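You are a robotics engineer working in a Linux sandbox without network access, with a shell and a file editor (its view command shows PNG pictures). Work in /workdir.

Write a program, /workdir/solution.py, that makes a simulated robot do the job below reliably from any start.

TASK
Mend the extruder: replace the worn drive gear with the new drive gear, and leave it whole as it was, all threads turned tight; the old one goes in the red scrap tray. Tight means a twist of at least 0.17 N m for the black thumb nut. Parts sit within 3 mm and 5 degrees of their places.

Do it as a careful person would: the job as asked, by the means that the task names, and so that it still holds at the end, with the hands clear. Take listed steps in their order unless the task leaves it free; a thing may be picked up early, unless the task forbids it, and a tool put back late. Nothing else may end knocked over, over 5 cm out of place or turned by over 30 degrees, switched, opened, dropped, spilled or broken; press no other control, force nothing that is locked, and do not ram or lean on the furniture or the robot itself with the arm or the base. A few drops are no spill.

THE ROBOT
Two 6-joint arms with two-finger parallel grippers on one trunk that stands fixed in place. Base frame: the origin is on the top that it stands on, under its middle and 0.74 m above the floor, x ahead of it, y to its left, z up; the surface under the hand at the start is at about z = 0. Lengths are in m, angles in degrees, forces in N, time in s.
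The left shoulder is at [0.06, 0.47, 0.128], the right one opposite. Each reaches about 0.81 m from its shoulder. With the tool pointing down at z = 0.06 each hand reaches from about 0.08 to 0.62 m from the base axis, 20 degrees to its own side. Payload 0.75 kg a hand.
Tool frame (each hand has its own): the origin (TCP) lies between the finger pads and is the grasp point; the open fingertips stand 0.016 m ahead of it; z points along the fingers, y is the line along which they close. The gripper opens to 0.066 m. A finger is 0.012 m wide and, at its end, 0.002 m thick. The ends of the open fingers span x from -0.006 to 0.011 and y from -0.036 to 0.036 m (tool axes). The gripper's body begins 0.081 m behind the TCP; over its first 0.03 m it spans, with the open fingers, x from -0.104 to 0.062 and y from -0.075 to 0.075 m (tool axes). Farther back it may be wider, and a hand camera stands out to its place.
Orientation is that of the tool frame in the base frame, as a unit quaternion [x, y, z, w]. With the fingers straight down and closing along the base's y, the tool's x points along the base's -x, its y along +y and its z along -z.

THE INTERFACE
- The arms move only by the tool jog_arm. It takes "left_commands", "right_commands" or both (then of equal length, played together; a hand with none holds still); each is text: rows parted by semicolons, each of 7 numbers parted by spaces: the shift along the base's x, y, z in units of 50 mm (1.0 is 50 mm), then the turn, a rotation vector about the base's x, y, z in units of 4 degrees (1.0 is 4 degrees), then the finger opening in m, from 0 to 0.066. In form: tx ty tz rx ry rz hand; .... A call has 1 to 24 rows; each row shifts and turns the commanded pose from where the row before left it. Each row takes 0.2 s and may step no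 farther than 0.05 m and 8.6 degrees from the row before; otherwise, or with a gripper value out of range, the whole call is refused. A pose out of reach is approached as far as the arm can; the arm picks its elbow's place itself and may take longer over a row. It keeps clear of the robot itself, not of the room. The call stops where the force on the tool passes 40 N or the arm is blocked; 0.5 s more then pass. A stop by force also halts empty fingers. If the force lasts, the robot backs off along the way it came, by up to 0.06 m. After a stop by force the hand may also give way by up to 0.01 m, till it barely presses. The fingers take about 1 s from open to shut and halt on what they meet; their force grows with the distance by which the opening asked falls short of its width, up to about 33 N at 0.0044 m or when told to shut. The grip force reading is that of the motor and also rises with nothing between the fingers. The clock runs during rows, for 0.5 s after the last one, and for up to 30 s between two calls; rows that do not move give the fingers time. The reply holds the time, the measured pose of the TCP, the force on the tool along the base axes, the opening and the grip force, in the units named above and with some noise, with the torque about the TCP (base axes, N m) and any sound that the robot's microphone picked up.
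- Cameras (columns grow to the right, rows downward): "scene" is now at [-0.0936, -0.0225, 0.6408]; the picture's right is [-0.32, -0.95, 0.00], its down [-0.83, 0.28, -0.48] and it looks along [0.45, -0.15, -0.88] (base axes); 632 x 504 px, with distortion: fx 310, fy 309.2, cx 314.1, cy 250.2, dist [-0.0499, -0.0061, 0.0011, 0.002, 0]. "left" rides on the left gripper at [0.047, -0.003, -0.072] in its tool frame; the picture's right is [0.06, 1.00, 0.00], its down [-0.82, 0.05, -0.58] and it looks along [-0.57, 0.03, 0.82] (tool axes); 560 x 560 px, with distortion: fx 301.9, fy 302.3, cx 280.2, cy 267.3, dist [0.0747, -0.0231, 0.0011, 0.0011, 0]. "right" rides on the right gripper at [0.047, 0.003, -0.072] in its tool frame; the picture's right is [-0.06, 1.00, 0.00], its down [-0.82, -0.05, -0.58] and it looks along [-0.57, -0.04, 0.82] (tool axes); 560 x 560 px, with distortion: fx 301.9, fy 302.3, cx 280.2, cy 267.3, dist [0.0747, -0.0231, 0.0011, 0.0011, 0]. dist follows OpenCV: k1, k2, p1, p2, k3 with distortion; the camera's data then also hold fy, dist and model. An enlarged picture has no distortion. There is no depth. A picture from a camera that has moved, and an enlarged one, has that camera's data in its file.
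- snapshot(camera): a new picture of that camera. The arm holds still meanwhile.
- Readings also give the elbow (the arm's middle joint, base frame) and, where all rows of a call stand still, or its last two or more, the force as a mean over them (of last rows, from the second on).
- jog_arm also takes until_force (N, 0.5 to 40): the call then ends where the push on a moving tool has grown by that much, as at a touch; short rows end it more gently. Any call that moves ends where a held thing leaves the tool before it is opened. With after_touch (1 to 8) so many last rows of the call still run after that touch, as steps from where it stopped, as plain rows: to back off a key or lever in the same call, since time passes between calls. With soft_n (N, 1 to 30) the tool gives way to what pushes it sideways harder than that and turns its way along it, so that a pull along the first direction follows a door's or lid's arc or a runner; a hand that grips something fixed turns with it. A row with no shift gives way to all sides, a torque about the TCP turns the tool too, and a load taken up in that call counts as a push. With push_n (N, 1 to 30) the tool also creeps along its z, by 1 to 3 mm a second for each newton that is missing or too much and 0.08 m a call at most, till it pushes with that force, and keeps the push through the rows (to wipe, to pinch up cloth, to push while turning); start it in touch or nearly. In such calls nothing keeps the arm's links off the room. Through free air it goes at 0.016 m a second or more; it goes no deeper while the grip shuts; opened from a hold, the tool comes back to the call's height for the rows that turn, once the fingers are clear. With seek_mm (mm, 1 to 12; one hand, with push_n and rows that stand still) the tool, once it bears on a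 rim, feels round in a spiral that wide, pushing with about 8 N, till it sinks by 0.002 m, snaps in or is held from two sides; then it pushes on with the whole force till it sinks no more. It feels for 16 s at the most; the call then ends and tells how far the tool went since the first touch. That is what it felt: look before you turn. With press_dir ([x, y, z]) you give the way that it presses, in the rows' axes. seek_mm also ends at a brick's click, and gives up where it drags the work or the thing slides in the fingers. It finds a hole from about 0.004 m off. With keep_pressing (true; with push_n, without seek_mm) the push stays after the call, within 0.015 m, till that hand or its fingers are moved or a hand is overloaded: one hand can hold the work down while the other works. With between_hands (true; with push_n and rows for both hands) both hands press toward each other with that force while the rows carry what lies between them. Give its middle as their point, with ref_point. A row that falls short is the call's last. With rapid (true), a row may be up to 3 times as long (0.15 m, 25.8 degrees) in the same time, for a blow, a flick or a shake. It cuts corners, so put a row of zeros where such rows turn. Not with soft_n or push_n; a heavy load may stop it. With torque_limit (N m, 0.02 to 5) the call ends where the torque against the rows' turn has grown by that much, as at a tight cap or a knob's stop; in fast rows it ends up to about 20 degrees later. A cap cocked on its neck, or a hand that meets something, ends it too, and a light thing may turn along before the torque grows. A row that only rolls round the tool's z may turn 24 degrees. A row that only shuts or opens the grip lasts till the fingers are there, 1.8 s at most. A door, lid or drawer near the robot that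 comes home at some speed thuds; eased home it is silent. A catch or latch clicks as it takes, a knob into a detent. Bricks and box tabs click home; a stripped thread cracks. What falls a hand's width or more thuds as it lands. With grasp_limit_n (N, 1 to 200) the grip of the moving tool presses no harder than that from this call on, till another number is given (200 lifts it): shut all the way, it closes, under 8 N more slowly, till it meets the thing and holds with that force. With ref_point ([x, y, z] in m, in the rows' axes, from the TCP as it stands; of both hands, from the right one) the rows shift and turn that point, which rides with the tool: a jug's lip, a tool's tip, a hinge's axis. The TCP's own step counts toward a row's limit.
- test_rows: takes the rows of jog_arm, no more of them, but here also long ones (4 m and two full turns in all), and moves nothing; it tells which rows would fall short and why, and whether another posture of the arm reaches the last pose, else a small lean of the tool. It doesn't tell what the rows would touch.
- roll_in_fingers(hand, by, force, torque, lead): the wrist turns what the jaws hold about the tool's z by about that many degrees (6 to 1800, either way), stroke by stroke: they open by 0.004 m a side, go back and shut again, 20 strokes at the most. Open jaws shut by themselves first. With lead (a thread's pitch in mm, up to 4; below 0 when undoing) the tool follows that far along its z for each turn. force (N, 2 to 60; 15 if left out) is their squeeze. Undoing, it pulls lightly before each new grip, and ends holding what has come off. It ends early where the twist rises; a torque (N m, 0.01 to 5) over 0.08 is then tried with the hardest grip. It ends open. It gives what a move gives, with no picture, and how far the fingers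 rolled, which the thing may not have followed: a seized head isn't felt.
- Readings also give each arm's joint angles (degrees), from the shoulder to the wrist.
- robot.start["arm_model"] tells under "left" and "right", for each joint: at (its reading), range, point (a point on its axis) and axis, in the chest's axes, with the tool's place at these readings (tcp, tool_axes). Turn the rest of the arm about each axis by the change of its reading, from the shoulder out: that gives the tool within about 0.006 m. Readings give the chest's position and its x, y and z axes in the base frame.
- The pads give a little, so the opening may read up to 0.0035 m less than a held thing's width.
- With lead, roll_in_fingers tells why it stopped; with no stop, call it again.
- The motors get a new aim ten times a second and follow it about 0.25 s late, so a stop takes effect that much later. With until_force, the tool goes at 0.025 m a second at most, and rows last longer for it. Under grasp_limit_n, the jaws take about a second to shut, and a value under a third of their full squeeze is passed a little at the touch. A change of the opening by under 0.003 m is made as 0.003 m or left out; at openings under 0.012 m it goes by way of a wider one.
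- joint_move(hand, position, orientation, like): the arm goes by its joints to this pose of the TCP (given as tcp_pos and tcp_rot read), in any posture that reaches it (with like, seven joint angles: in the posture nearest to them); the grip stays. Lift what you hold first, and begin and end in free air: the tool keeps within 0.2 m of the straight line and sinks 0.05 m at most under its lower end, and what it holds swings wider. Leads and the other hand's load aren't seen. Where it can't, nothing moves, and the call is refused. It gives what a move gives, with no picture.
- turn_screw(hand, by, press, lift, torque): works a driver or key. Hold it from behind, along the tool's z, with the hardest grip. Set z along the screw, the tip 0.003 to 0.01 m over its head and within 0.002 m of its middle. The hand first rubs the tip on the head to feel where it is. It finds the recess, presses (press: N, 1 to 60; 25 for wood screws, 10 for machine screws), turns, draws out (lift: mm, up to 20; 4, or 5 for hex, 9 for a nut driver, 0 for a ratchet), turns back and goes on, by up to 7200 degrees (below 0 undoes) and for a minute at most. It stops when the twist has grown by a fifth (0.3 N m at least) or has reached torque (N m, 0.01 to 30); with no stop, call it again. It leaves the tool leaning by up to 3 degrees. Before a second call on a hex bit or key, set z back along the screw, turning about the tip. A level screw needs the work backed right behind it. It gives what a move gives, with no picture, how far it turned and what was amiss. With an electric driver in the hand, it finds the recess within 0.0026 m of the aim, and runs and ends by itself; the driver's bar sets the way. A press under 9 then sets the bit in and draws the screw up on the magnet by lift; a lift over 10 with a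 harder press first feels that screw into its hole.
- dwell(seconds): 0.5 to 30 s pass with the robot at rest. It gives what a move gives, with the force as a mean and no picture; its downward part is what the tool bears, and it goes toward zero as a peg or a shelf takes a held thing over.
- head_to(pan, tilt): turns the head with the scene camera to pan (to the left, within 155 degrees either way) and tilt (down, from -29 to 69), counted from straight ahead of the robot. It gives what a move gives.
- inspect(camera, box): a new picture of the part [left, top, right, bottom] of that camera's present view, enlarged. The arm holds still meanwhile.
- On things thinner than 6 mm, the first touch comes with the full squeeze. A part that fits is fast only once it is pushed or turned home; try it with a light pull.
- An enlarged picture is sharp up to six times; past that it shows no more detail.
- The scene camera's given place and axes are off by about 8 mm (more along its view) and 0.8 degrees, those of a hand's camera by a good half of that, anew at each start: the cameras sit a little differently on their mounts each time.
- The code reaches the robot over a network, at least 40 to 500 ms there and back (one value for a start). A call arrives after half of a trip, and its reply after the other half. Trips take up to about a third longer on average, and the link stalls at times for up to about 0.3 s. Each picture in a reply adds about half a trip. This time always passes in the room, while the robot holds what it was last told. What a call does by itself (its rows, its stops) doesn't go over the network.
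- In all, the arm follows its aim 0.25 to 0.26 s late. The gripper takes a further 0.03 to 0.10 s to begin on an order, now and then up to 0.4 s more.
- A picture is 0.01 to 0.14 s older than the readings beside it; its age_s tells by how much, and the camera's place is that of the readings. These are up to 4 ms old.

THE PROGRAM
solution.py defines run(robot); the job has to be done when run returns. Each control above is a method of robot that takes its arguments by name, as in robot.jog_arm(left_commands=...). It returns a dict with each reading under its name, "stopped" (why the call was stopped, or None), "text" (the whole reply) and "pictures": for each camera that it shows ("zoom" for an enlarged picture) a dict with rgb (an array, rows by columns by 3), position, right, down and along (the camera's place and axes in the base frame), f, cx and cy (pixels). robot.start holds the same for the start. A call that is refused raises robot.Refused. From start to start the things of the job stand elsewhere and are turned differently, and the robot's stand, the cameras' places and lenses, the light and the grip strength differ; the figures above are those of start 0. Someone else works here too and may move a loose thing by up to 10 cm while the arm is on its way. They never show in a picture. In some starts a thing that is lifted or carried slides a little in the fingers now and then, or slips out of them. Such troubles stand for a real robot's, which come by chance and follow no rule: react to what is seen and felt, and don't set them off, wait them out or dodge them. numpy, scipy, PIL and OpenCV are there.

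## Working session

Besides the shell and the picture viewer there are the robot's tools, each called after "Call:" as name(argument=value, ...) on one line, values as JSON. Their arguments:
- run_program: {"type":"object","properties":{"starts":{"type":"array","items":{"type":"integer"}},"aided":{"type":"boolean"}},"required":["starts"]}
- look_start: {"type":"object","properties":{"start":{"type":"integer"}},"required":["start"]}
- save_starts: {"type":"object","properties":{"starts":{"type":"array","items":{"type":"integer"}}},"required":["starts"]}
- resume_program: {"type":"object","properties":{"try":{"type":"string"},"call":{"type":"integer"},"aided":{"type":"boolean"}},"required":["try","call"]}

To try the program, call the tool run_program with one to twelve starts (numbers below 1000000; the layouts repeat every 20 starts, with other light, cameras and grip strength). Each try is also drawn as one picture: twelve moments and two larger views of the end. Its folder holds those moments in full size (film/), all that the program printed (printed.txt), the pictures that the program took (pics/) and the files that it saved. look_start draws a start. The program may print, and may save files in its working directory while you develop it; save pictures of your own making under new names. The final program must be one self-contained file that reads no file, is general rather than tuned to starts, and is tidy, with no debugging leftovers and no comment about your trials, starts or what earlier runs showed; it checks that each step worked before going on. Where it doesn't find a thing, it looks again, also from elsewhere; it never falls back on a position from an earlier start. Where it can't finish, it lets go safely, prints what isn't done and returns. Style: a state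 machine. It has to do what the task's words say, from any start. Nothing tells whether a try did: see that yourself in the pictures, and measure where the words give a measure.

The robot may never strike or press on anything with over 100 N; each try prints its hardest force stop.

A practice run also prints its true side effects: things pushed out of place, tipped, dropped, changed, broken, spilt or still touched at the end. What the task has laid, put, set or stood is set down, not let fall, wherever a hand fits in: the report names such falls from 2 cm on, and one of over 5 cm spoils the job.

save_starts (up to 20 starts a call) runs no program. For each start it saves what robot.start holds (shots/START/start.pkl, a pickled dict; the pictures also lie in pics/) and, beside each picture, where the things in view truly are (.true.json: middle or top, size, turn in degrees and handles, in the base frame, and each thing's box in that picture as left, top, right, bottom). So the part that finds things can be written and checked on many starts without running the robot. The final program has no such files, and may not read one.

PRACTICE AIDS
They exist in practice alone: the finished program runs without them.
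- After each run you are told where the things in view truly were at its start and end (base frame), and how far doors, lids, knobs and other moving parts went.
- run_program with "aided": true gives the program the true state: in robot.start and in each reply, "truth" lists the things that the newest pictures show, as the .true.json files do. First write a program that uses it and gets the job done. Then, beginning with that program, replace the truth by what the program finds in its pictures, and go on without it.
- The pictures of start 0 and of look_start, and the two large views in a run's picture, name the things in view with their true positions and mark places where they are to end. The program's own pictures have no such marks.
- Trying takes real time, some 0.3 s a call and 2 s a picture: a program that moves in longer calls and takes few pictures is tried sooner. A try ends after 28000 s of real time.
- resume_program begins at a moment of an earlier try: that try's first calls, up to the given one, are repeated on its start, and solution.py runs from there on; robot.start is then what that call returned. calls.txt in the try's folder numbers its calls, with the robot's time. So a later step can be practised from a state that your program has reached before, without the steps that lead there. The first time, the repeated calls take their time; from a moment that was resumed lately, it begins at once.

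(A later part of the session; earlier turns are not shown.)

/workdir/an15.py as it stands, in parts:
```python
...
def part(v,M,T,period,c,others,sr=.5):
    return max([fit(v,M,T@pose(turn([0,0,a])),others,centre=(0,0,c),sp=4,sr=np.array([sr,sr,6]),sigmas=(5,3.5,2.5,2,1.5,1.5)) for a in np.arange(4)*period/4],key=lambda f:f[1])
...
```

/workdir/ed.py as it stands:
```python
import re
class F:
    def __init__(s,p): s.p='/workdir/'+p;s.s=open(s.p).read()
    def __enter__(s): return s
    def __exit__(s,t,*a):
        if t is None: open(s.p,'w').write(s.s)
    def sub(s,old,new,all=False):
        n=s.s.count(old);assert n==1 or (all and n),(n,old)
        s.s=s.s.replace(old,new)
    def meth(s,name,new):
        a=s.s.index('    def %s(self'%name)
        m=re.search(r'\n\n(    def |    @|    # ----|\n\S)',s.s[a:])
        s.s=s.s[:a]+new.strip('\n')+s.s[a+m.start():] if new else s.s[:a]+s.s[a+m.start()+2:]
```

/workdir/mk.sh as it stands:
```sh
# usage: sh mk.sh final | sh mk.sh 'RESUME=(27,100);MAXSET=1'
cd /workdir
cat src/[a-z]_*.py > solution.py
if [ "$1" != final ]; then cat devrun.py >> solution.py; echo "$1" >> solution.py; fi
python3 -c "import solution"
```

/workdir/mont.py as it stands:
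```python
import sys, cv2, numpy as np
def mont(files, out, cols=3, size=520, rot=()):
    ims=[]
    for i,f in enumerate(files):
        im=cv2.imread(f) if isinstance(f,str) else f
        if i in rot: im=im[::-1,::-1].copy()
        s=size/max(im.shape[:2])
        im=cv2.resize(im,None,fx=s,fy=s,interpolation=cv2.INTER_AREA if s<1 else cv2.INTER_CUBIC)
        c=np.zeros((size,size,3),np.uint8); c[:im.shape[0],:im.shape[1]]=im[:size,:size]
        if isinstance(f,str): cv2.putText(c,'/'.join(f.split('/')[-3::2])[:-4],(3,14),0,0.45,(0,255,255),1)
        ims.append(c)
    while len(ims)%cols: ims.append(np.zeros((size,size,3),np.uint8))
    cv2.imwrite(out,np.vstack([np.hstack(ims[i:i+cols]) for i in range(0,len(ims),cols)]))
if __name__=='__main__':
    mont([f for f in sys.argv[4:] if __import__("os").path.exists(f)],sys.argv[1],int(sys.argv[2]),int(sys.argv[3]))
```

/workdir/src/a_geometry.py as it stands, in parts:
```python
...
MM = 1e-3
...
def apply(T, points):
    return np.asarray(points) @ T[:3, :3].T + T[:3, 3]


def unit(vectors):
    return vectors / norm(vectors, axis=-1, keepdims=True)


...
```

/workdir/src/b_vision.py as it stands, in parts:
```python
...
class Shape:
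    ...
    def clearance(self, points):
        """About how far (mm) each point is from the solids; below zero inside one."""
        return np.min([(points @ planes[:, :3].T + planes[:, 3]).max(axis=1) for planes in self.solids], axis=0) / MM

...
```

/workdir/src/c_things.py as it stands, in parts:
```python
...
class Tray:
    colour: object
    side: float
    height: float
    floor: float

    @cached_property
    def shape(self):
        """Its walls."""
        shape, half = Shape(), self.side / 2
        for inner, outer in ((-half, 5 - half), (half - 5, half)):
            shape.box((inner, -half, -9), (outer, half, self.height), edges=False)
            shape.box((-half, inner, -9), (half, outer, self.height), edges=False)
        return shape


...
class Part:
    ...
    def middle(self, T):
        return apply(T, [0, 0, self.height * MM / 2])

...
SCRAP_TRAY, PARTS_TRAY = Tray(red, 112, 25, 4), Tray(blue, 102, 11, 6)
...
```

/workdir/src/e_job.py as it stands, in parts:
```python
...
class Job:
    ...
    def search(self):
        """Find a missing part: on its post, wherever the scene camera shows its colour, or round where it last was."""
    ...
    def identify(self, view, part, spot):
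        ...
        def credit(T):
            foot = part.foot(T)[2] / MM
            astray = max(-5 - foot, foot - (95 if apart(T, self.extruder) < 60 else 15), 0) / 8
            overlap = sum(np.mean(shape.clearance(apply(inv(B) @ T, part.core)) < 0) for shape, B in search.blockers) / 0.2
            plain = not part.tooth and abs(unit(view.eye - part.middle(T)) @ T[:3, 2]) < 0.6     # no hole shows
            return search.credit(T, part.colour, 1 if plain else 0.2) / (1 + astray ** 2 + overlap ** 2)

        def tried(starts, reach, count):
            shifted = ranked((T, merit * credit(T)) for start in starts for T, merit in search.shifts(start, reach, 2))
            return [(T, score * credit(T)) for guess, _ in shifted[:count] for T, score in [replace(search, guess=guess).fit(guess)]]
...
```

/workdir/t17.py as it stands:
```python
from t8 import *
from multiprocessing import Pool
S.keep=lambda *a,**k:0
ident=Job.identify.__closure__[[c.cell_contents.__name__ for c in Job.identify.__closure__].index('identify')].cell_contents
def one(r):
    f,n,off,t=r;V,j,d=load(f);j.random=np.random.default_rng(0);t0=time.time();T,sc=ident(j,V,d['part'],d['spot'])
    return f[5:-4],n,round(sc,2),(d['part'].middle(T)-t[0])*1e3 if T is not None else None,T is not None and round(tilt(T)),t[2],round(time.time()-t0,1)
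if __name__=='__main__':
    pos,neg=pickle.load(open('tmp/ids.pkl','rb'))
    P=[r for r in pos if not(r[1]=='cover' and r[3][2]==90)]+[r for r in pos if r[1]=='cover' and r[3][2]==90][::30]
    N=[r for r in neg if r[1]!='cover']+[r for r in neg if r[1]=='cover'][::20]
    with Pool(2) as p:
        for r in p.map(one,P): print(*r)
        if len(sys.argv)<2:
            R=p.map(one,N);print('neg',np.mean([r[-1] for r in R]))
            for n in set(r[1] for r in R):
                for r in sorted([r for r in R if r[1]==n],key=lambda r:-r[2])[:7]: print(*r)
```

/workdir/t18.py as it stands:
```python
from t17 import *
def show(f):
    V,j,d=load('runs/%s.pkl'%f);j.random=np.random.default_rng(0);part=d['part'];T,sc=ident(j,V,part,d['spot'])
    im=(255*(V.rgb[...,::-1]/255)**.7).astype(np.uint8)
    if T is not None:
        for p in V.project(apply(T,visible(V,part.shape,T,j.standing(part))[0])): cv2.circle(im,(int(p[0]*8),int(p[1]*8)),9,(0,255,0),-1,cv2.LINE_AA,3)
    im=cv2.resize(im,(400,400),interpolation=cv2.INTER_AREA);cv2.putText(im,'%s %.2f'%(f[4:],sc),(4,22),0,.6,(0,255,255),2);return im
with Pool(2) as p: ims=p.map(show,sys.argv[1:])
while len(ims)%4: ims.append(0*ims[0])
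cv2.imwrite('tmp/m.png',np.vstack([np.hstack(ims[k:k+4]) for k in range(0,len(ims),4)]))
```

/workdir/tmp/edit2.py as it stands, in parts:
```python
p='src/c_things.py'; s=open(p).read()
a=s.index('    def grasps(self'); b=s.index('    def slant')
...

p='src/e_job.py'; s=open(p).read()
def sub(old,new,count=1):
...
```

```bash
cd /workdir; cat t8.py; python3 - <<'E'
from ed import F
with F('src/e_job.py') as f:
    f.sub("""            overlap = sum(np.mean(shape.clearance(apply(inv(B) @ T, part.core)) < 0) for shape, B in search.blockers) / 0.2
""","""            overlap = sum(np.mean(shape.clearance(apply(inv(B) @ T, part.core)) < -2) for shape, B in search.blockers) / 0.4
""")
E
sh mk.sh 'MAXSET=6'; OMP_NUM_THREADS=1 python3 t18.py 046_start21/id_0594 046_start24/id_0140 046_start30/id_0126
```

```text
from devlib import *
import sys,time
def load(f):
    d=S.U(open(f,'rb')).load()
    V=View(dict(rgb=d['rgb'],f=d['f'],cx=d['c'][0],cy=d['c'][1],right=d['pose'][:3,0],down=d['pose'][:3,1],along=d['pose'][:3,2],position=d['pose'][:3,3]));V.blockers=d['blockers']
    j=Job.__new__(Job);vars(j).update(d['job']);return V,j,d
if __name__=='__main__':
  import os
  for f in [os.path.abspath(f) for f in sys.argv[1:]]:
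    os.chdir('/workdir/tmp')
    V,j,d=load(f);t=time.time();S.TAP.n=int(f[-8:-4]);T,sc=j.identify(V,d['part'],d['spot'])
    print(f[-24:],d['part'].name,'%.2f'%sc,T is not None and np.r_[d['part'].middle(T)*1e3,T[:3,2]],d['truth'],'%.1fs'%(time.time()-t))
```

View /workdir/tmp/m.png

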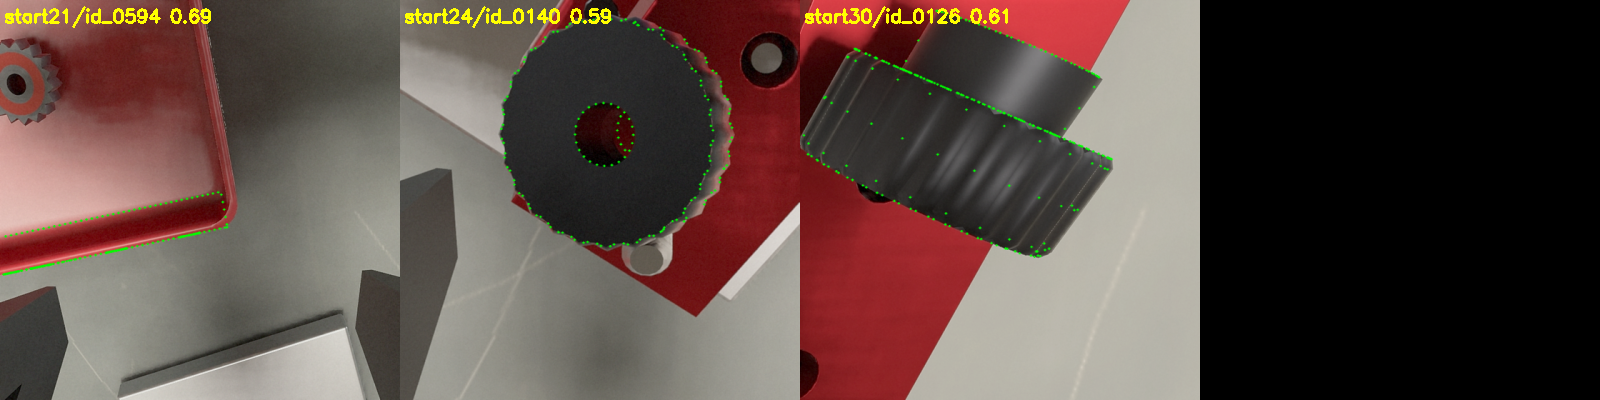

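```bash
cd /workdir; python3 - <<'E'
from ed import F
with F('src/e_job.py') as f:
    f.sub("""            overlap = sum(np.mean(shape.clearance(apply(inv(B) @ T, part.core)) < -2) for shape, B in search.blockers) / 0.4
            plain = not part.tooth and abs(unit(view.eye - part.middle(T)) @ T[:3, 2]) < 0.6     # no hole shows
            return search.credit(T, part.colour, 1 if plain else 0.2) / (1 + astray ** 2 + overlap ** 2)
""","""            plain = not part.tooth and abs(unit(view.eye - part.middle(T)) @ T[:3, 2]) < 0.6     # no hole shows
            if plain and SCRAP_TRAY.shape.clearance(apply(inv(self.trays[SCRAP_TRAY]), [part.middle(T)]))[0] < 15:
                return 0
            return search.credit(T, part.colour, 1 if plain else 0.2) / (1 + astray ** 2)
""")
with F('src/c_things.py') as f:
    f.sub('''    @cached_property
    def core(self):
        """Points all through it."""
        grid = np.mgrid[-32:33:4, -12:13:4, 1:20:4].reshape(3, -1).T * MM
        return grid[self.shape.clearance(grid) < 0]

''','')
E
sh mk.sh 'MAXSET=6'; time OMP_NUM_THREADS=1 python3 t17.py
```

```text
042_start12/id_0241 new gear 0.64 [2.64 2.68 0.16] 89 90 6.0
045_start13/id_0292 thumb nut 0.81 [-0.82 -4.87  0.62] 2 0 1.6
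045_start16/id_0275 thumb nut 0.62 [-2.   -1.35  2.81] 2 0 1.5
045_start18/id_0246 new gear 0.56 [-6.59 -2.74  2.83] 89 90 6.4
046_start21/id_0129 thumb nut 0.52 [-0.09  5.32  2.52] 180 180 8.0
046_start21/id_0273 new gear 0.63 [-1.28  4.76 -0.07] 90 90 6.6
046_start24/id_0131 thumb nut 0.19 [-42.93 -48.56 -77.04] 85 26 4.6
046_start24/id_0140 thumb nut 0.59 [-9.48  4.6   2.85] 26 26 10.1
046_start24/id_0188 cover 0.77 [-9.95  4.72  2.33] 0 180 3.1
046_start24/id_0286 new gear 0.58 [-10.74   5.75   1.64] 90 90 7.0
046_start24/id_0343 cover 0.76 [-13.38  -2.01 -48.96] 0 172 2.5
046_start24/id_0407 thumb nut 0.54 [-9.1   4.66  4.08] 90 90 7.0
046_start24/id_0435 thumb nut 0.63 [-9.94  4.31 -0.26] 90 90 2.5
046_start24/id_0458 thumb nut 0.55 [-9.58  5.25  2.42] 90 90 6.7
046_start24/id_0486 thumb nut 0.62 [-8.56  7.02  1.82] 90 90 2.6
046_start27/id_0148 cover 0.86 [-2.17 -3.68  1.37] 0 0 2.1
046_start27/id_0223 new gear 0.63 [-1.53  1.37 -3.31] 93 90 7.0
046_start30/id_0126 thumb nut 0.61 [ 0.24 -1.76  2.17] 91 90 8.0
046_start30/id_0128 thumb nut 0.61 [-0.18 -1.53  4.8 ] 90 90 4.5
046_start30/id_0274 cover 0.37 [ 1.49 -5.99 -0.24] 1 0 11.0
046_start21/id_0355 cover 0.75 [ 0.69 -4.84  0.17] 92 90 2.0
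046_start21/id_0872 cover 0.05 [ 150.76 -182.83   10.94] 91 90 2.5
046_start21/id_1476 cover 0.84 [-0.69  2.55  1.22] 92 90 1.6
046_start27/id_0379 cover 0.79 [-0.91  3.31  1.88] 90 90 2.3
046_start27/id_0675 cover 0.77 [-0.98  2.88  2.01] 90 90 6.1
046_start27/id_0941 cover 0.88 [-2.48 -2.91  1.46] 90 90 4.2
046_start27/id_1207 cover 0.14 [ 6.16  7.73 -3.96] 1 90 1.4
046_start27/id_1530 cover 0.14 [-0.32  9.58  6.  ] 89 90 1.4
neg 4.895121951219512
046_start27/id_1256 cover 0.56 [ 90.29 -64.58  38.69] 2 90 9.9
046_start21/id_0907 cover 0.53 [ 140.24 -164.7    40.06] 25 90 12.3
046_start21/id_0747 cover 0.51 [ 136.59 -191.84   17.32] 87 90 12.4
046_start21/id_0991 cover 0.5 [ 121.85 -141.5    73.4 ] 1 90 12.0
046_start21/id_0532 cover 0.49 [ 126.36 -189.53   52.18] 7 90 10.6
046_start21/id_0797 cover 0.49 [ 148.02 -168.85   13.39] 13 90 6.9
046_start21/id_0678 cover 0.48 [ 115.51 -130.94   85.6 ] 90 90 9.6
046_start24/id_0139 thumb nut 0.48 [-50.09  51.47 -74.13] 95 26 6.7
046_start24/id_0421 thumb nut 0.47 [198.33 421.56 -10.55] 91 90 6.1
046_start24/id_0414 thumb nut 0.41 [204.66 431.87 -13.3 ] 90 90 6.8
046_start24/id_0467 thumb nut 0.36 [198.16 429.52 -14.73] 90 90 5.6
046_start24/id_0473 thumb nut 0.33 [186.98 433.21  -4.59] 89 90 5.8
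046_start24/id_0426 thumb nut 0.32 [ 70.92 -70.44  -8.85] 85 90 8.2
046_start24/id_0419 thumb nut 0.23 [193.9  342.27 -11.07] 89 90 1.6
real	4m33.528s
user	8m47.539s
sys	0m1.107s
```

```bash
cd /workdir; ls runs | tail -8; ls runs/046_start21/snap_03*; sed -n '/^ 34[0-9] /p' runs/046_start21/log.txt | cut -c1-200; sh mk.sh 'MAXSET=8;RESUME=(46,21,344)'
```

```text
045_start16
045_start17
045_start18
045_start19
046_start21
046_start24
046_start27
046_start30
runs/046_start21/snap_0332.pkl
runs/046_start21/snap_0340.pkl
runs/046_start21/snap_0343.pkl
runs/046_start21/snap_0344.pkl
runs/046_start21/snap_0350.pkl
runs/046_start21/snap_0363.pkl
runs/046_start21/snap_0368.pkl
runs/046_start21/snap_0374.pkl
runs/046_start21/snap_0393.pkl
runs/046_start21/snap_0397.pkl
 340   670  part cover 0.78 [ 0.18  0.05 -0.08  0.18  0.12 -0.52] ([0.12, 0.179, 0.026], -106.0, 0)
 340   670  part cover 0.78 [-0.01 -0.    0.    0.03  0.05 -0.03] ([0.12, 0.179, 0.026], -106.0, 0)
 340   670  part cover 0.78 [ 0.27  1.01 -0.06  5.75 -1.56 -0.05] ([0.12, 0.179, 0.026], -106.0, 0)
 340   670  part cover 0.78 [-0.29 -1.   -0.05 -5.7   1.66 -0.01] ([0.12, 0.179, 0.026], -106.0, 0)
 340   670  held True [24.33  0.18 17.68] [-0. -0. -1.] w 29.20
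 340   670 == fit cover
 343   676 DROPPED [114.06 155.47  99.87 112.51 179.88]
 343   676 SETBACK dropped on purpose
 343   676 == regroup cover
 344   677    push [ 0.01  0.38 -0.3 ] F [-0.9 -4.5  0.4] tw -0.02 w 0.00 off [-123.46  176.38    3.36   -0.24    0.1    -9.87]
 344   677 LOST cover [ 120.68  178.43   82.4  -105.9     0.23] ([0.111, 0.163, 0.015], -79.0, 90)
 344   677 == survey 
 349   688 SAID ['taken']
```

Call:
resume_program(try="046_start21", call=344, aided=true)

```text
start 21: the program ran to its end; ended at 1774 s after 557 calls; force stops 1, the hardest at 40 N; side effects: none; picture: runs/047_start21/film.png
truly, at the start (base frame, m): extruder middle [0.238, 0.0, 0.051], turned -96.0 degrees; new drive gear middle [0.234, 0.17, 0.016], turned -86.0 degrees; extruder cover middle [0.238, 0.0, 0.084], turned -96.0 degrees; black thumb nut middle [0.236, -0.024, 0.096], turned -96.0 degrees; scrap top [0.24, -0.185, 0.004], turned -105.0 degrees; extruder leaflet middle [0.476, -0.072, 0.133], turned -90.0 degrees; blue parts tray middle [0.234, 0.17, 0.006], turned -86.0 degrees; red scrap tray middle [0.24, -0.185, 0.013], turned -105.0 degrees; teal refill coil middle [0.45, 0.42, 0.018], turned -172.0 degrees
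truly, at the end (base frame, m): extruder middle [0.239, -0.001, 0.051], turned -97.0 degrees; extruder cover middle [0.235, -0.024, 0.084], turned -97.0 degrees; black thumb nut middle [0.123, 0.118, 0.007], turned 153.0 degrees; worn drive gear middle [0.241, -0.183, 0.014], turned -110.0 degrees; scrap top [0.24, -0.185, 0.004], turned -105.0 degrees; blue parts tray middle [0.236, 0.17, 0.006], turned -86.0 degrees; red scrap tray middle [0.24, -0.185, 0.013], turned -105.0 degrees; teal refill coil middle [0.45, 0.42, 0.018], turned -172.0 degrees; extruder leaflet middle [0.476, -0.072, 0.133], turned -90.0 degrees
344 survey
350 search
355 pick_up
364 fit
364 park
375 pick_up
  the left arm was stopped: stopped in row 3 (left hand): the force on the tool passed its limit at 40 N (the readings are from after the stop); the commanded pose is now the measured one
384 regroup
384 survey
389 pick_up
391 pick_up
397 pick_up
407 fit
432 pick_up
434 pick_up
448 fit
448 park
458 pick_up
474 fit
474 park
  the thumb nut is missing
484 survey
489 search
493 pick_up
510 fit
  the thumb nut does not go on its post
684 regroup
685 survey
690 park
698 pick_up
716 fit
  the thumb nut does not go on its post
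888 regroup
889 park
899 withdraw
not done: the thumb nut is not fitted, the nut is not tight
calls 901 pics 96 cpu 100
```

```bash
cd /workdir; grep -E '==|SETBACK|LOST|MOVED|STOP|identify|plan|held|shut|ENGAGED|lowered|height' runs/047_start21/log.txt | cut -c1-190 | head -120
```

```text
 344     0 == survey 
 350   688 == search 
 352   694  height cover None ([0.111, 0.163, 0.015], -79.0, 90)
 355   699  identify cover 0.90 [110.35 166.36  15.73   0.98   0.2   -0.03] ([0.111, 0.163, 0.015], -79.0, 90)
 355   699 == pick_up 
 355   699  plan left [115.67 141.84  28.54] [-0.03 -0.01 -1.  ] [ 80.58   8.3  120.49   0.93  50.1   -0.62]
 362   714  shut cover 9.40 [25.33  5.   12.86] [ 80.73   8.82 119.83   1.02  50.61  -0.8 ]
 364   716  held True [25.38  5.07 12.83] [ 0. -1.  0.] w 9.40
 364   716 == fit cover
 364   716 == park cover
 367   725  held True [24.69  5.   14.6 ] [ 0. -1. -0.] w 9.40
 375   739 == pick_up 
 375   739  plan left [365.14 343.89  26.76] [ 0.36  0.21 -0.91] [ 36.85   4.12 131.42 -37.51  38.67   3.14]
 384   756 STOP stopped in row 3 (left hand): the force on the tool passed its limit at 40 N (the readings are from after the stop); the commanded pose is now the measured one
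 384   756 SETBACK the left arm was stopped: stopped in row 3 (left hand): the force on the tool passed its limit at 40 N (the readings are from after the stop); the commanded pose is now th
 384   756 == regroup 
 384   756 == survey 
 389   764 == pick_up 
 389   764  plan left [366.63 344.9   27.34] [ 0.27  0.16 -0.95] [ 33.08   4.31 128.94 -26.6   39.62  -9.43]
 391   772 == pick_up 
 391   772  plan left [365.19 353.31  27.7 ] [ 0.24  0.14 -0.96] [ 30.61   3.63 129.17 -22.91  39.79 -14.62]
 397   783  identify cover 0.62 [347.14 375.4    5.1   -0.01  -0.01   1.  ] ([0.364, 0.351, 0.005], -60.0, 180)
 397   783 == pick_up 
 397   783  plan left [359.66 353.55  17.94] [ 0.01  0.01 -1.  ] [ 22.99   7.86 123.76  -2.38  47.07 -37.26]
 400   794  identify cover 0.60 [346.83 375.73   5.04  -0.01  -0.01   1.  ] ([0.364, 0.351, 0.005], -60.0, 180)
 405   808  shut cover 29.30 [25.77  0.03 17.88] [ 22.55   7.81 123.74  -1.22  47.11 -38.81]
 407   810  held True [25.82 -0.09 17.97] [ 0. -0. -1.] w 29.30
 407   810 == fit cover
 410   821  held True [25.86 -0.07 18.04] [ 0.   -0.01 -1.  ] w 29.30
 414   828  held True [25.8  -0.04 17.74] [-0.02 -0.   -1.  ] w 29.30
 424   847  held True [25.76 -0.06 17.87] [-0.02  0.   -1.  ] w 29.30
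 424   847  ENGAGED cover [-0.21 -0.81 13.84 -0.49  0.04 -0.04]
 427   858  lowered cover [-0.44 -0.8  -0.56 -0.34  0.01 -0.08]
 432   866  height cover 0 ([0.235, -0.024, 0.084], -97.0, 180)
 432   866 == pick_up 
 432   866  plan left [365.02  25.09  20.  ] [ 0.41  0.06 -0.91] [ 65.11  39.35  74.41 -27.75  60.01  79.12]
 434   875  identify thumb nut 0.55 [367.68  24.33   8.31  -0.     0.    -1.  ] ([0.367, 0.02, 0.007], 101.0, 180)
 434   875 == pick_up 
 434   875  plan left [365.8   24.32  21.38] [ 0.42  0.   -0.91] [ 64.79  37.35  78.03 -28.32  55.04  77.35]
 446   902  shut thumb nut 23.00 [1.41 0.04 7.98] [ 65.13  37.54  77.41 -29.    56.08  78.1 ]
 448   905  held True [1.61 0.03 7.99] [ 0.43 -0.01  0.9 ] w 23.00
 448   905 == fit thumb nut
 448   905 == park thumb nut
 451   914  held True [1.45 0.09 8.05] [ 0.43 -0.01  0.9 ] w 23.00
 458   926  identify thumb nut 0.48 [121.13 121.43   8.11  -0.01   0.01  -1.  ] ([0.121, 0.12, 0.007], 75.0, 180)
 458   926 == pick_up 
 458   926  plan left [115.66 123.38  20.26] [ 0.66 -0.24 -0.71] [105.51  14.64 128.85 -63.56  51.16 131.81]
 472   957  shut thumb nut 23.60 [-0.8   0.04  8.89] [105.54  14.64 128.38 -63.12  51.29 130.89]
 474   959  held True [-1.06  0.03  8.95] [ 0.7  -0.01  0.71] w 23.60
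 474   959 == fit thumb nut
 474   959 == park thumb nut
 477   970  held True [-0.98  0.01  8.8 ] [ 0.71 -0.    0.71] w 23.60
 484   982  identify thumb nut 0.17 [ 94.49 159.38  15.68   0.75  -0.66  -0.04] ([0.11, 0.147, 0.007], 92.0, 0)
 484   982 LOST thumb nut [  88.15  141.03   15.52 -179.88  101.1 ] ([0.11, 0.147, 0.007], 92.0, 0)
 484   982 == survey 
 489   994 == search 
 493  1003  identify thumb nut 0.70 [110.31 149.15   5.17   0.     0.04   1.  ] ([0.11, 0.147, 0.007], 92.0, 0)
 493  1003 == pick_up 
 493  1003  plan left [119.05 149.2   16.61] [-0.47 -0.01 -0.88] [ 65.54  15.98 117.77  28.01  60.85  43.78]
 508  1034  shut thumb nut 23.80 [-0.41 -0.12 20.52] [ 66.19  16.69 115.9   26.28  63.31  47.19]
 510  1036  held True [-0.29 -0.07 20.7 ] [ 0.46  0.01 -0.89] w 23.80
 510  1036 == fit thumb nut
 514  1046  held True [-0.35 -0.06 20.72] [ 0.46  0.01 -0.89] w 23.80
 517  1053  held True [-0.37 -0.07 20.75] [ 0.47  0.01 -0.88] w 23.80
 527  1073  held True [-0.28 -0.04 20.68] [ 0.46  0.01 -0.89] w 23.80
 537  1092  held True [-0.32 -0.01 20.68] [ 0.46  0.01 -0.89] w 23.80
 547  1112  held True [-0.31 -0.01 20.67] [ 0.46  0.01 -0.89] w 23.80
 557  1130  held True [-0.31  0.03 20.66] [ 0.46  0.   -0.89] w 23.80
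 560  1135  held True [-0.31 -0.   20.75] [ 0.46  0.   -0.89] w 23.80
 569  1152  held True [-0.32 -0.   20.67] [ 0.46  0.01 -0.89] w 23.80
 579  1171  held True [-0.32  0.   20.66] [ 0.46  0.   -0.89] w 23.80
 589  1190  held True [-0.31  0.03 20.67] [ 0.46  0.   -0.89] w 23.80
 599  1208  held True [-0.33  0.02 20.68] [ 0.46  0.   -0.89] w 23.40
 602  1213  held True [ 0.21  0.01 19.65] [ 0.46  0.   -0.89] w 23.40
 611  1230  held True [ 0.17  0.03 19.69] [ 0.46  0.   -0.89] w 23.40
 621  1250  held True [ 0.17  0.03 19.69] [ 0.46  0.   -0.89] w 23.40
 631  1268  held True [ 0.16  0.05 19.68] [ 0.46 -0.   -0.89] w 23.40
 641  1288  held True [ 0.16  0.07 19.67] [ 0.46 -0.   -0.89] w 23.20
 644  1292  held True [ 0.22  0.06 19.65] [ 0.46 -0.   -0.89] w 23.20
 653  1310  held True [ 0.21  0.03 19.63] [ 0.46  0.   -0.89] w 23.40
 663  1328  held True [ 0.22  0.03 19.63] [ 0.46  0.   -0.89] w 23.20
 673  1348  held True [ 0.2   0.04 19.6 ] [ 0.46  0.   -0.89] w 23.20
 683  1366  held True [ 0.21  0.04 19.6 ] [ 0.46 -0.   -0.89] w 23.20
 684  1368 SETBACK the thumb nut does not go on its post
 684  1368 == regroup thumb nut
 685  1370 == survey thumb nut
 690  1377 == park thumb nut
 692  1386  held True [ 0.11  0.02 19.6 ] [ 0.46  0.   -0.89] w 23.00
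 698  1397 == pick_up 
 698  1397  plan left [129.5  124.7   21.24] [-0.42 -0.18 -0.89] [ 64.97  14.01 119.24  33.09  52.64  65.57]
 714  1425  shut thumb nut 23.80 [ 0.18 -0.16 20.15] [ 64.86  14.28 119.21  32.97  52.91  66.49]
 716  1427  held True [ 0.37 -0.2  20.28] [ 0.45  0.02 -0.89] w 23.80
 716  1427 == fit thumb nut
 719  1434  held True [ 0.26 -0.16 20.29] [ 0.45  0.02 -0.89] w 23.00
 722  1441  held True [ 0.33 -0.14 20.27] [ 0.45  0.02 -0.89] w 22.90
 731  1457  held True [ 0.26 -0.11 20.31] [ 0.45  0.02 -0.89] w 22.90
 741  1476  held True [ 0.27 -0.1  20.31] [ 0.45  0.01 -0.89] w 22.90
 751  1494  held True [ 0.28 -0.1  20.29] [ 0.45  0.01 -0.89] w 22.90
 761  1512  held True [ 0.28 -0.09 20.31] [ 0.45  0.01 -0.89] w 22.90
 764  1517  held True [ 0.32 -0.1  20.29] [ 0.45  0.01 -0.89] w 22.90
 773  1534  held True [ 0.28 -0.09 20.3 ] [ 0.45  0.01 -0.89] w 22.90
 783  1552  held True [ 0.28 -0.08 20.3 ] [ 0.45  0.01 -0.89] w 22.90
 793  1571  held True [ 0.28 -0.08 20.29] [ 0.45  0.01 -0.89] w 22.90
 803  1589  held True [ 0.28 -0.08 20.3 ] [ 0.45  0.01 -0.89] w 22.90
 806  1594  held True [ 0.34 -0.09 20.28] [ 0.45  0.01 -0.89] w 22.90
 815  1610  held True [ 0.29 -0.07 20.3 ] [ 0.45  0.01 -0.89] w 22.90
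 825  1629  held True [ 0.28 -0.07 20.3 ] [ 0.45  0.01 -0.89] w 22.90
 835  1648  held True [ 0.26 -0.05 20.29] [ 0.45  0.01 -0.89] w 22.90
 845  1666  held True [ 0.28 -0.06 20.31] [ 0.45  0.01 -0.89] w 22.90
 848  1670  held True [ 0.34 -0.07 20.25] [ 0.45  0.01 -0.89] w 22.90
 857  1687  held True [ 0.27 -0.06 20.31] [ 0.45  0.01 -0.89] w 22.90
 867  1707  held True [ 0.28 -0.05 20.3 ] [ 0.45  0.01 -0.89] w 22.90
 877  1725  held True [ 0.28 -0.05 20.29] [ 0.45  0.01 -0.89] w 22.90
 887  1744  held True [ 0.29 -0.02 20.29] [ 0.45  0.01 -0.89] w 22.90
 888  1746 SETBACK the thumb nut does not go on its post
 888  1746 == regroup thumb nut
 889  1748 == park thumb nut
 892  1754  held True [ 0.24 -0.05 20.28] [ 0.45  0.01 -0.89] w 22.90
 899  1766 == withdraw 
```

View /workdir/runs/047_start21/film.png

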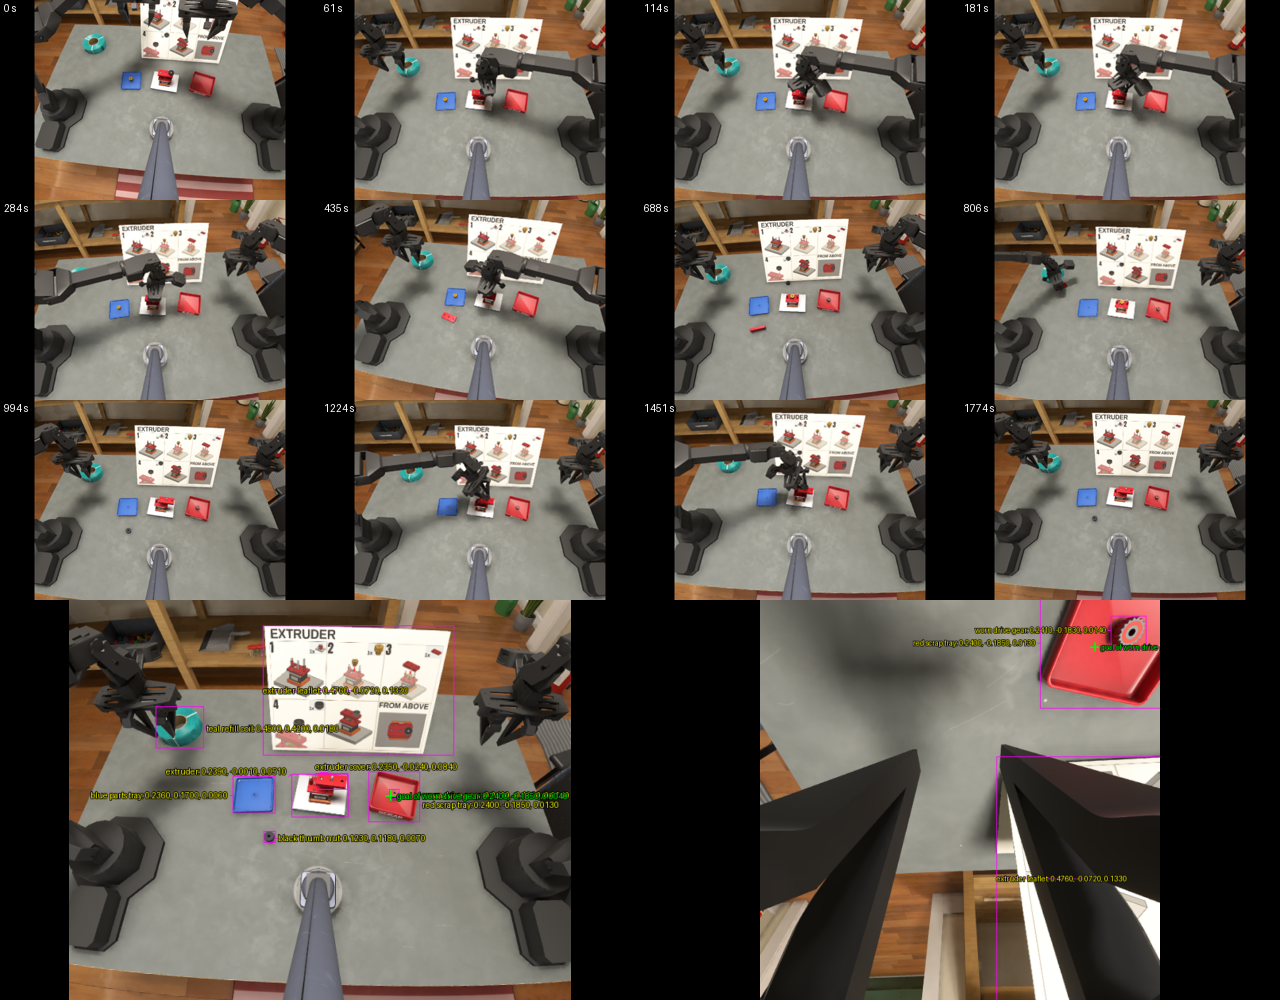

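```bash
cd /workdir; grep -E '^ (37[5-9]|38[0-9]|39[0-9]|40[0-9]|410|43[0-2]) ' runs/047_start21/log.txt | cut -c1-200; ls runs/047_start21/v03[789]* runs/047_start21/v04[0-3]*
```

```text
 375   739  part cover 0.77 [-4.92  9.46 -1.31 -2.89  4.96  0.  ] ([0.363, 0.354, 0.014], -60.0, 136)
 375   739 == pick_up 
 375   739  plan left [365.14 343.89  26.76] [ 0.36  0.21 -0.91] [ 36.85   4.12 131.42 -37.51  38.67   3.14]
 378   744  part cover 0.75 [ 0.58  0.5  -0.42 -3.09  5.2   0.05] ([0.363, 0.354, 0.014], -60.0, 136)
 384   756 STOP stopped in row 3 (left hand): the force on the tool passed its limit at 40 N (the readings are from after the stop); the commanded pose is now the measured one
 384   756 SAID ['stops so far: 1, the hardest at 40 N']
 384   756 SETBACK the left arm was stopped: stopped in row 3 (left hand): the force on the tool passed its limit at 40 N (the readings are from after the stop); the commanded pose is now the measured
 384   756 == regroup 
 384   756 == survey 
 385   759 SAID ['stops so far: 1, the hardest at 40 N']
 386   763 SAID ['stops so far: 1, the hardest at 40 N']
 387   764 SAID ['stops so far: 1, the hardest at 40 N']
 388   764 SAID ['taken']
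 389   764  scene [239.8    3.07   0.18 -95.98   0.24] ([0.239, -0.001, 0.051], -97.0, 0)
 389   764  leaflet [[ 0.38 -0.08  0.02]] ([0.476, -0.072, 0.133], -90.0, 0)
 389   764  tray red True [ 240.59 -191.25    0.     74.35    0.  ] ([0.24, -0.185, 0.013], -105.0, 0)
 389   764  tray blue True [244.16 177.07   0.     1.81   0.  ] ([0.236, 0.17, 0.006], -86.0, 0)
 389   764 == pick_up 
 389   764  plan left [366.63 344.9   27.34] [ 0.27  0.16 -0.95] [ 33.08   4.31 128.94 -26.6   39.62  -9.43]
 390   772 SAID ['stops so far: 1, the hardest at 40 N']
 391   772  part cover 0.72 [-1.82  8.2   0.04 -1.09  1.88  0.09] ([0.363, 0.351, 0.005], -60.0, 180)
 391   772 == pick_up 
 391   772  plan left [365.19 353.31  27.7 ] [ 0.24  0.14 -0.96] [ 30.61   3.63 129.17 -22.91  39.79 -14.62]
 392   776 SAID ['stops so far: 1, the hardest at 40 N']
 393   778 SAID ['stops so far: 1, the hardest at 40 N']
 394   778  part cover 0.66 [-2.32  4.64 -0.64 -1.54  2.62  0.03] ([0.363, 0.351, 0.005], -60.0, 180)
 395   781 SAID ['stops so far: 1, the hardest at 40 N']
 396   783 SAID ['stops so far: 1, the hardest at 40 N']
 396   783    settle [ 0.81  0.33 -0.57]
 397   783  part cover 0.08 [-0.05  0.08 -0.07 -0.12 -0.05  0.59] ([0.364, 0.351, 0.005], -60.0, 180)
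 397   783  identify cover 0.62 [347.14 375.4    5.1   -0.01  -0.01   1.  ] ([0.364, 0.351, 0.005], -60.0, 180)
 397   783 == pick_up 
 397   783  plan left [359.66 353.55  17.94] [ 0.01  0.01 -1.  ] [ 22.99   7.86 123.76  -2.38  47.07 -37.26]
 398   792 SAID ['stops so far: 1, the hardest at 40 N']
 399   794 SAID ['stops so far: 1, the hardest at 40 N']
 400   794  part cover 0.62 [-0.32  0.3  -0.07 -0.18  0.15 -0.17] ([0.364, 0.351, 0.005], -60.0, 180)
 400   794  identify cover 0.60 [346.83 375.73   5.04  -0.01  -0.01   1.  ] ([0.364, 0.351, 0.005], -60.0, 180)
 401   803 SAID ['stops so far: 1, the hardest at 40 N']
 402   804 SAID ['stops so far: 1, the hardest at 40 N']
 403   806 SAID ['stops so far: 1, the hardest at 40 N']
 403   806    settle [-0.13  0.83 -0.69]
 404   806  part cover 0.68 [ 0.2  -0.2   0.29 -0.06  0.02  0.11] ([0.364, 0.351, 0.005], -60.0, 180)
 404   806    settle [ 0.13  0.67 -0.38]
 405   808 SAID ['stops so far: 1, the hardest at 40 N']
 405   808  shut cover 29.30 [25.77  0.03 17.88] [ 22.55   7.81 123.74  -1.22  47.11 -38.81]
 406   810 SAID ['stops so far: 1, the hardest at 40 N']
 407   810  part cover 0.61 [-0.14  0.01 -0.03 -0.58  0.07 -0.03] ([0.364, 0.35, 0.023], -61.0, 180)
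 407   810  part cover 0.61 [-0.13 -0.02  4.86 -0.68  0.   -0.01] ([0.364, 0.35, 0.023], -61.0, 180)
 407   810  part cover 0.61 [-0.14  0.04 -4.94 -0.32  0.05 -0.03] ([0.364, 0.35, 0.023], -61.0, 180)
 407   810  part cover 0.32 [ 0.02 -2.28  5.9  -6.04 -2.12  1.45] ([0.364, 0.35, 0.023], -61.0, 180)
 407   810  part cover 0.60 [ 0.29 -0.72 -4.65 -9.89 -5.51 -0.03] ([0.364, 0.35, 0.023], -61.0, 180)
 407   810  part cover 0.60 [-0.98  1.48  4.29  9.47  5.88 -0.08] ([0.364, 0.35, 0.023], -61.0, 180)
 407   810  part cover 0.60 [ 0.3  -0.75  0.27 -9.94 -5.52 -0.03] ([0.364, 0.35, 0.023], -61.0, 180)
 407   810  part cover 0.25 [-1.14  2.44 -2.43 -0.59 -1.1  -0.02] ([0.364, 0.35, 0.023], -61.0, 180)
 407   810  part cover 0.20 [ 0.57 -1.98  2.41 -1.35 -0.66  0.62] ([0.364, 0.35, 0.023], -61.0, 180)
 407   810  part cover 0.62 [-0.99  1.52 -0.61  9.65  5.89  0.04] ([0.364, 0.35, 0.023], -61.0, 180)
 407   810  part cover 0.29 [ 0.82 -1.65  4.74 -5.95 -3.62 -0.28] ([0.364, 0.35, 0.023], -61.0, 180)
 407   810  part cover 0.18 [ 2.   -4.12  3.8  -5.96 -3.3   0.28] ([0.364, 0.35, 0.023], -61.0, 180)
 407   810  part cover 0.21 [-2.17  3.7  -3.4  -2.18 -0.92  0.04] ([0.364, 0.35, 0.023], -61.0, 180)
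 407   810  part cover 0.21 [ 0.64 -0.73  2.32 -1.98 -1.47 -0.32] ([0.364, 0.35, 0.023], -61.0, 180)
 407   810  part cover 0.20 [-1.63  2.9  -1.94 -1.72 -0.91  0.04] ([0.364, 0.35, 0.023], -61.0, 180)
 407   810  part cover 0.15 [-3.2   4.93 -3.67  0.66  0.71  0.06] ([0.364, 0.35, 0.023], -61.0, 180)
 407   810  part cover 0.19 [ 1.94 -3.53  2.12 -3.86 -2.75  0.58] ([0.364, 0.35, 0.023], -61.0, 180)
 407   810  part cover 0.24 [-1.4   2.03 -0.32  3.97  2.4   0.2 ] ([0.364, 0.35, 0.023], -61.0, 180)
 407   810  part cover 0.17 [-1.09  1.69 -0.78 -3.87 -2.14 -0.05] ([0.364, 0.35, 0.023], -61.0, 180)
 407   810  part cover 0.16 [ 2.57 -4.52  4.09 -2.79 -1.43 -0.31] ([0.364, 0.35, 0.023], -61.0, 180)
 407   810  part cover 0.61 [-0.03  0.02  0.05  0.09  0.25 -0.13] ([0.364, 0.35, 0.023], -61.0, 180)
 407   810  part cover 0.61 [-0.55  0.91 -0.04  5.19  3.21 -0.15] ([0.364, 0.35, 0.023], -61.0, 180)
 407   810  part cover 0.61 [ 0.57 -0.96  0.06 -4.19 -2.51 -0.17] ([0.364, 0.35, 0.023], -61.0, 180)
 407   810  held True [25.82 -0.09 17.97] [ 0. -0. -1.] w 29.30
 407   810 == fit cover
 408   816 SAID ['stops so far: 1, the hardest at 40 N']
 409   821 SAID ['stops so far: 1, the hardest at 40 N']
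 410   821  part cover 0.52 [ 0.02  0.03 -0.06  0.18 -0.32  0.02] ([0.199, -0.014, 0.128], -96.0, 179)
 410   821  part cover 0.51 [-0.03 -0.03  4.72 -0.08 -0.14  0.08] ([0.199, -0.014, 0.128], -96.0, 179)
 410   821  part cover 0.44 [ 0.14  0.22 -4.22  2.32  0.01 -0.38] ([0.199, -0.014, 0.128], -96.0, 179)
 410   821  part cover 0.19 [ 1.48 -2.15  3.05 -1.4  -0.35 -0.6 ] ([0.199, -0.014, 0.128], -96.0, 179)
 410   821  part cover 0.45 [ 0.3  -0.07 -3.67 -7.58  0.2  -0.64] ([0.199, -0.014, 0.128], -96.0, 179)
 410   821  part cover 0.49 [ 0.05  1.62  4.12 11.44 -1.    0.23] ([0.199, -0.014, 0.128], -96.0, 179)
 410   821  part cover 0.52 [ -0.06  -0.78   0.22 -10.07   1.05  -0.13] ([0.199, -0.014, 0.128], -96.0, 179)
 410   821  part cover 0.30 [ 0.19  2.32 -2.99 -1.   -0.05 -0.05] ([0.199, -0.014, 0.128], -96.0, 179)
 410   821  part cover 0.19 [-0.74 -2.21  2.04 -1.12  0.15  0.75] ([0.199, -0.014, 0.128], -96.0, 179)
 410   821  part cover 0.38 [ 0.13  1.03  0.11  8.86 -0.32  0.75] ([0.199, -0.014, 0.128], -96.0, 179)
 410   821  part cover 0.51 [-0.07 -0.78  5.11 -9.77  1.12 -0.06] ([0.199, -0.014, 0.128], -96.0, 179)
 410   821  part cover 0.14 [ 3.83  3.36  0.08  7.52 -1.69 -0.37] ([0.199, -0.014, 0.128], -96.0, 179)
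 410   821  part cover 0.21 [ 0.56  4.76 -2.4   1.6  -0.3  -0.05] ([0.199, -0.014, 0.128], -96.0, 179)
 410   821  part cover 0.18 [ 0.2  -0.81  2.41 -1.17 -1.23  0.46] ([0.199, -0.014, 0.128], -96.0, 179)
 410   821  part cover 0.23 [ 0.5   3.44 -1.52 -0.87 -0.1  -0.21] ([0.199, -0.014, 0.128], -96.0, 179)
 410   821  part cover 0.20 [ 0.9   5.93 -2.64  2.1  -0.22 -0.26] ([0.199, -0.014, 0.128], -96.0, 179)
 410   821  part cover 0.14 [-0.66 -3.16  1.82  0.32  0.29 -0.09] ([0.199, -0.014, 0.128], -96.0, 179)
 410   821  part cover 0.18 [-0.08  2.32 -1.2   3.91 -0.24  0.07] ([0.199, -0.014, 0.128], -96.0, 179)
 410   821  part cover 0.23 [ 0.47  2.27 -0.1  -3.09 -0.08 -0.17] ([0.199, -0.014, 0.128], -96.0, 179)
 410   821  part cover 0.11 [-3.02 -0.02  0.17  0.24  0.16  0.19] ([0.199, -0.014, 0.128], -96.0, 179)
 410   821  part cover 0.52 [-0.    0.02 -0.01 -0.04  0.03  0.01] ([0.199, -0.014, 0.128], -96.0, 179)
 410   821  part cover 0.51 [ 0.1   1.02 -0.1   5.81 -0.6   0.11] ([0.199, -0.014, 0.128], -96.0, 179)
 410   821  part cover 0.52 [-0.09 -1.01 -0.04 -5.74  0.52 -0.09] ([0.199, -0.014, 0.128], -96.0, 179)
 410   821  held True [25.86 -0.07 18.04] [ 0.   -0.01 -1.  ] w 29.30
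 430   864 SAID ['stops so far: 1, the hardest at 40 N']
 431   866 SAID ['stops so far: 1, the hardest at 40 N']
 432   866  locate 0.79 [ 0.27 -0.97 -1.07 -0.51  0.3   0.14]
 432   866  height cover 0 ([0.235, -0.024, 0.084], -97.0, 180)
 432   866 == pick_up 
 432   866  plan left [365.02  25.09  20.  ] [ 0.41  0.06 -0.91] [ 65.11  39.35  74.41 -27.75  60.01  79.12]
runs/047_start21/v0375_cover.jpg
runs/047_start21/v0378_cover.jpg
runs/047_start21/v0391_cover.jpg
runs/047_start21/v0394_cover.jpg
runs/047_start21/v0397_cover.jpg
runs/047_start21/v0397_idcover.jpg
runs/047_start21/v0400_cover.jpg
runs/047_start21/v0400_idcover.jpg
runs/047_start21/v0404_cover.jpg
runs/047_start21/v0407_cover.jpg
runs/047_start21/v0410_cover.jpg
runs/047_start21/v0411_body.jpg
runs/047_start21/v0413_body.jpg
runs/047_start21/v0414_cover.jpg
runs/047_start21/v0424_cover.jpg
runs/047_start21/v0432_body.jpg
runs/047_start21/v0434_idthumbnut.jpg
runs/047_start21/v0434_thumbnut.jpg
runs/047_start21/v0437_thumbnut.jpg
```

```bash
cd /workdir; R=runs/047_start21; python3 mont.py tmp/m.png 4 400 $R/v0375_cover.jpg $R/v0378_cover.jpg $R/v0391_cover.jpg $R/v0394_cover.jpg $R/v0397_idcover.jpg $R/v0400_idcover.jpg $R/v0404_cover.jpg $R/v0407_cover.jpg $R/v0410_cover.jpg $R/v0414_cover.jpg $R/v0424_cover.jpg $R/v0432_body.jpg
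```

```text
(no output)
```

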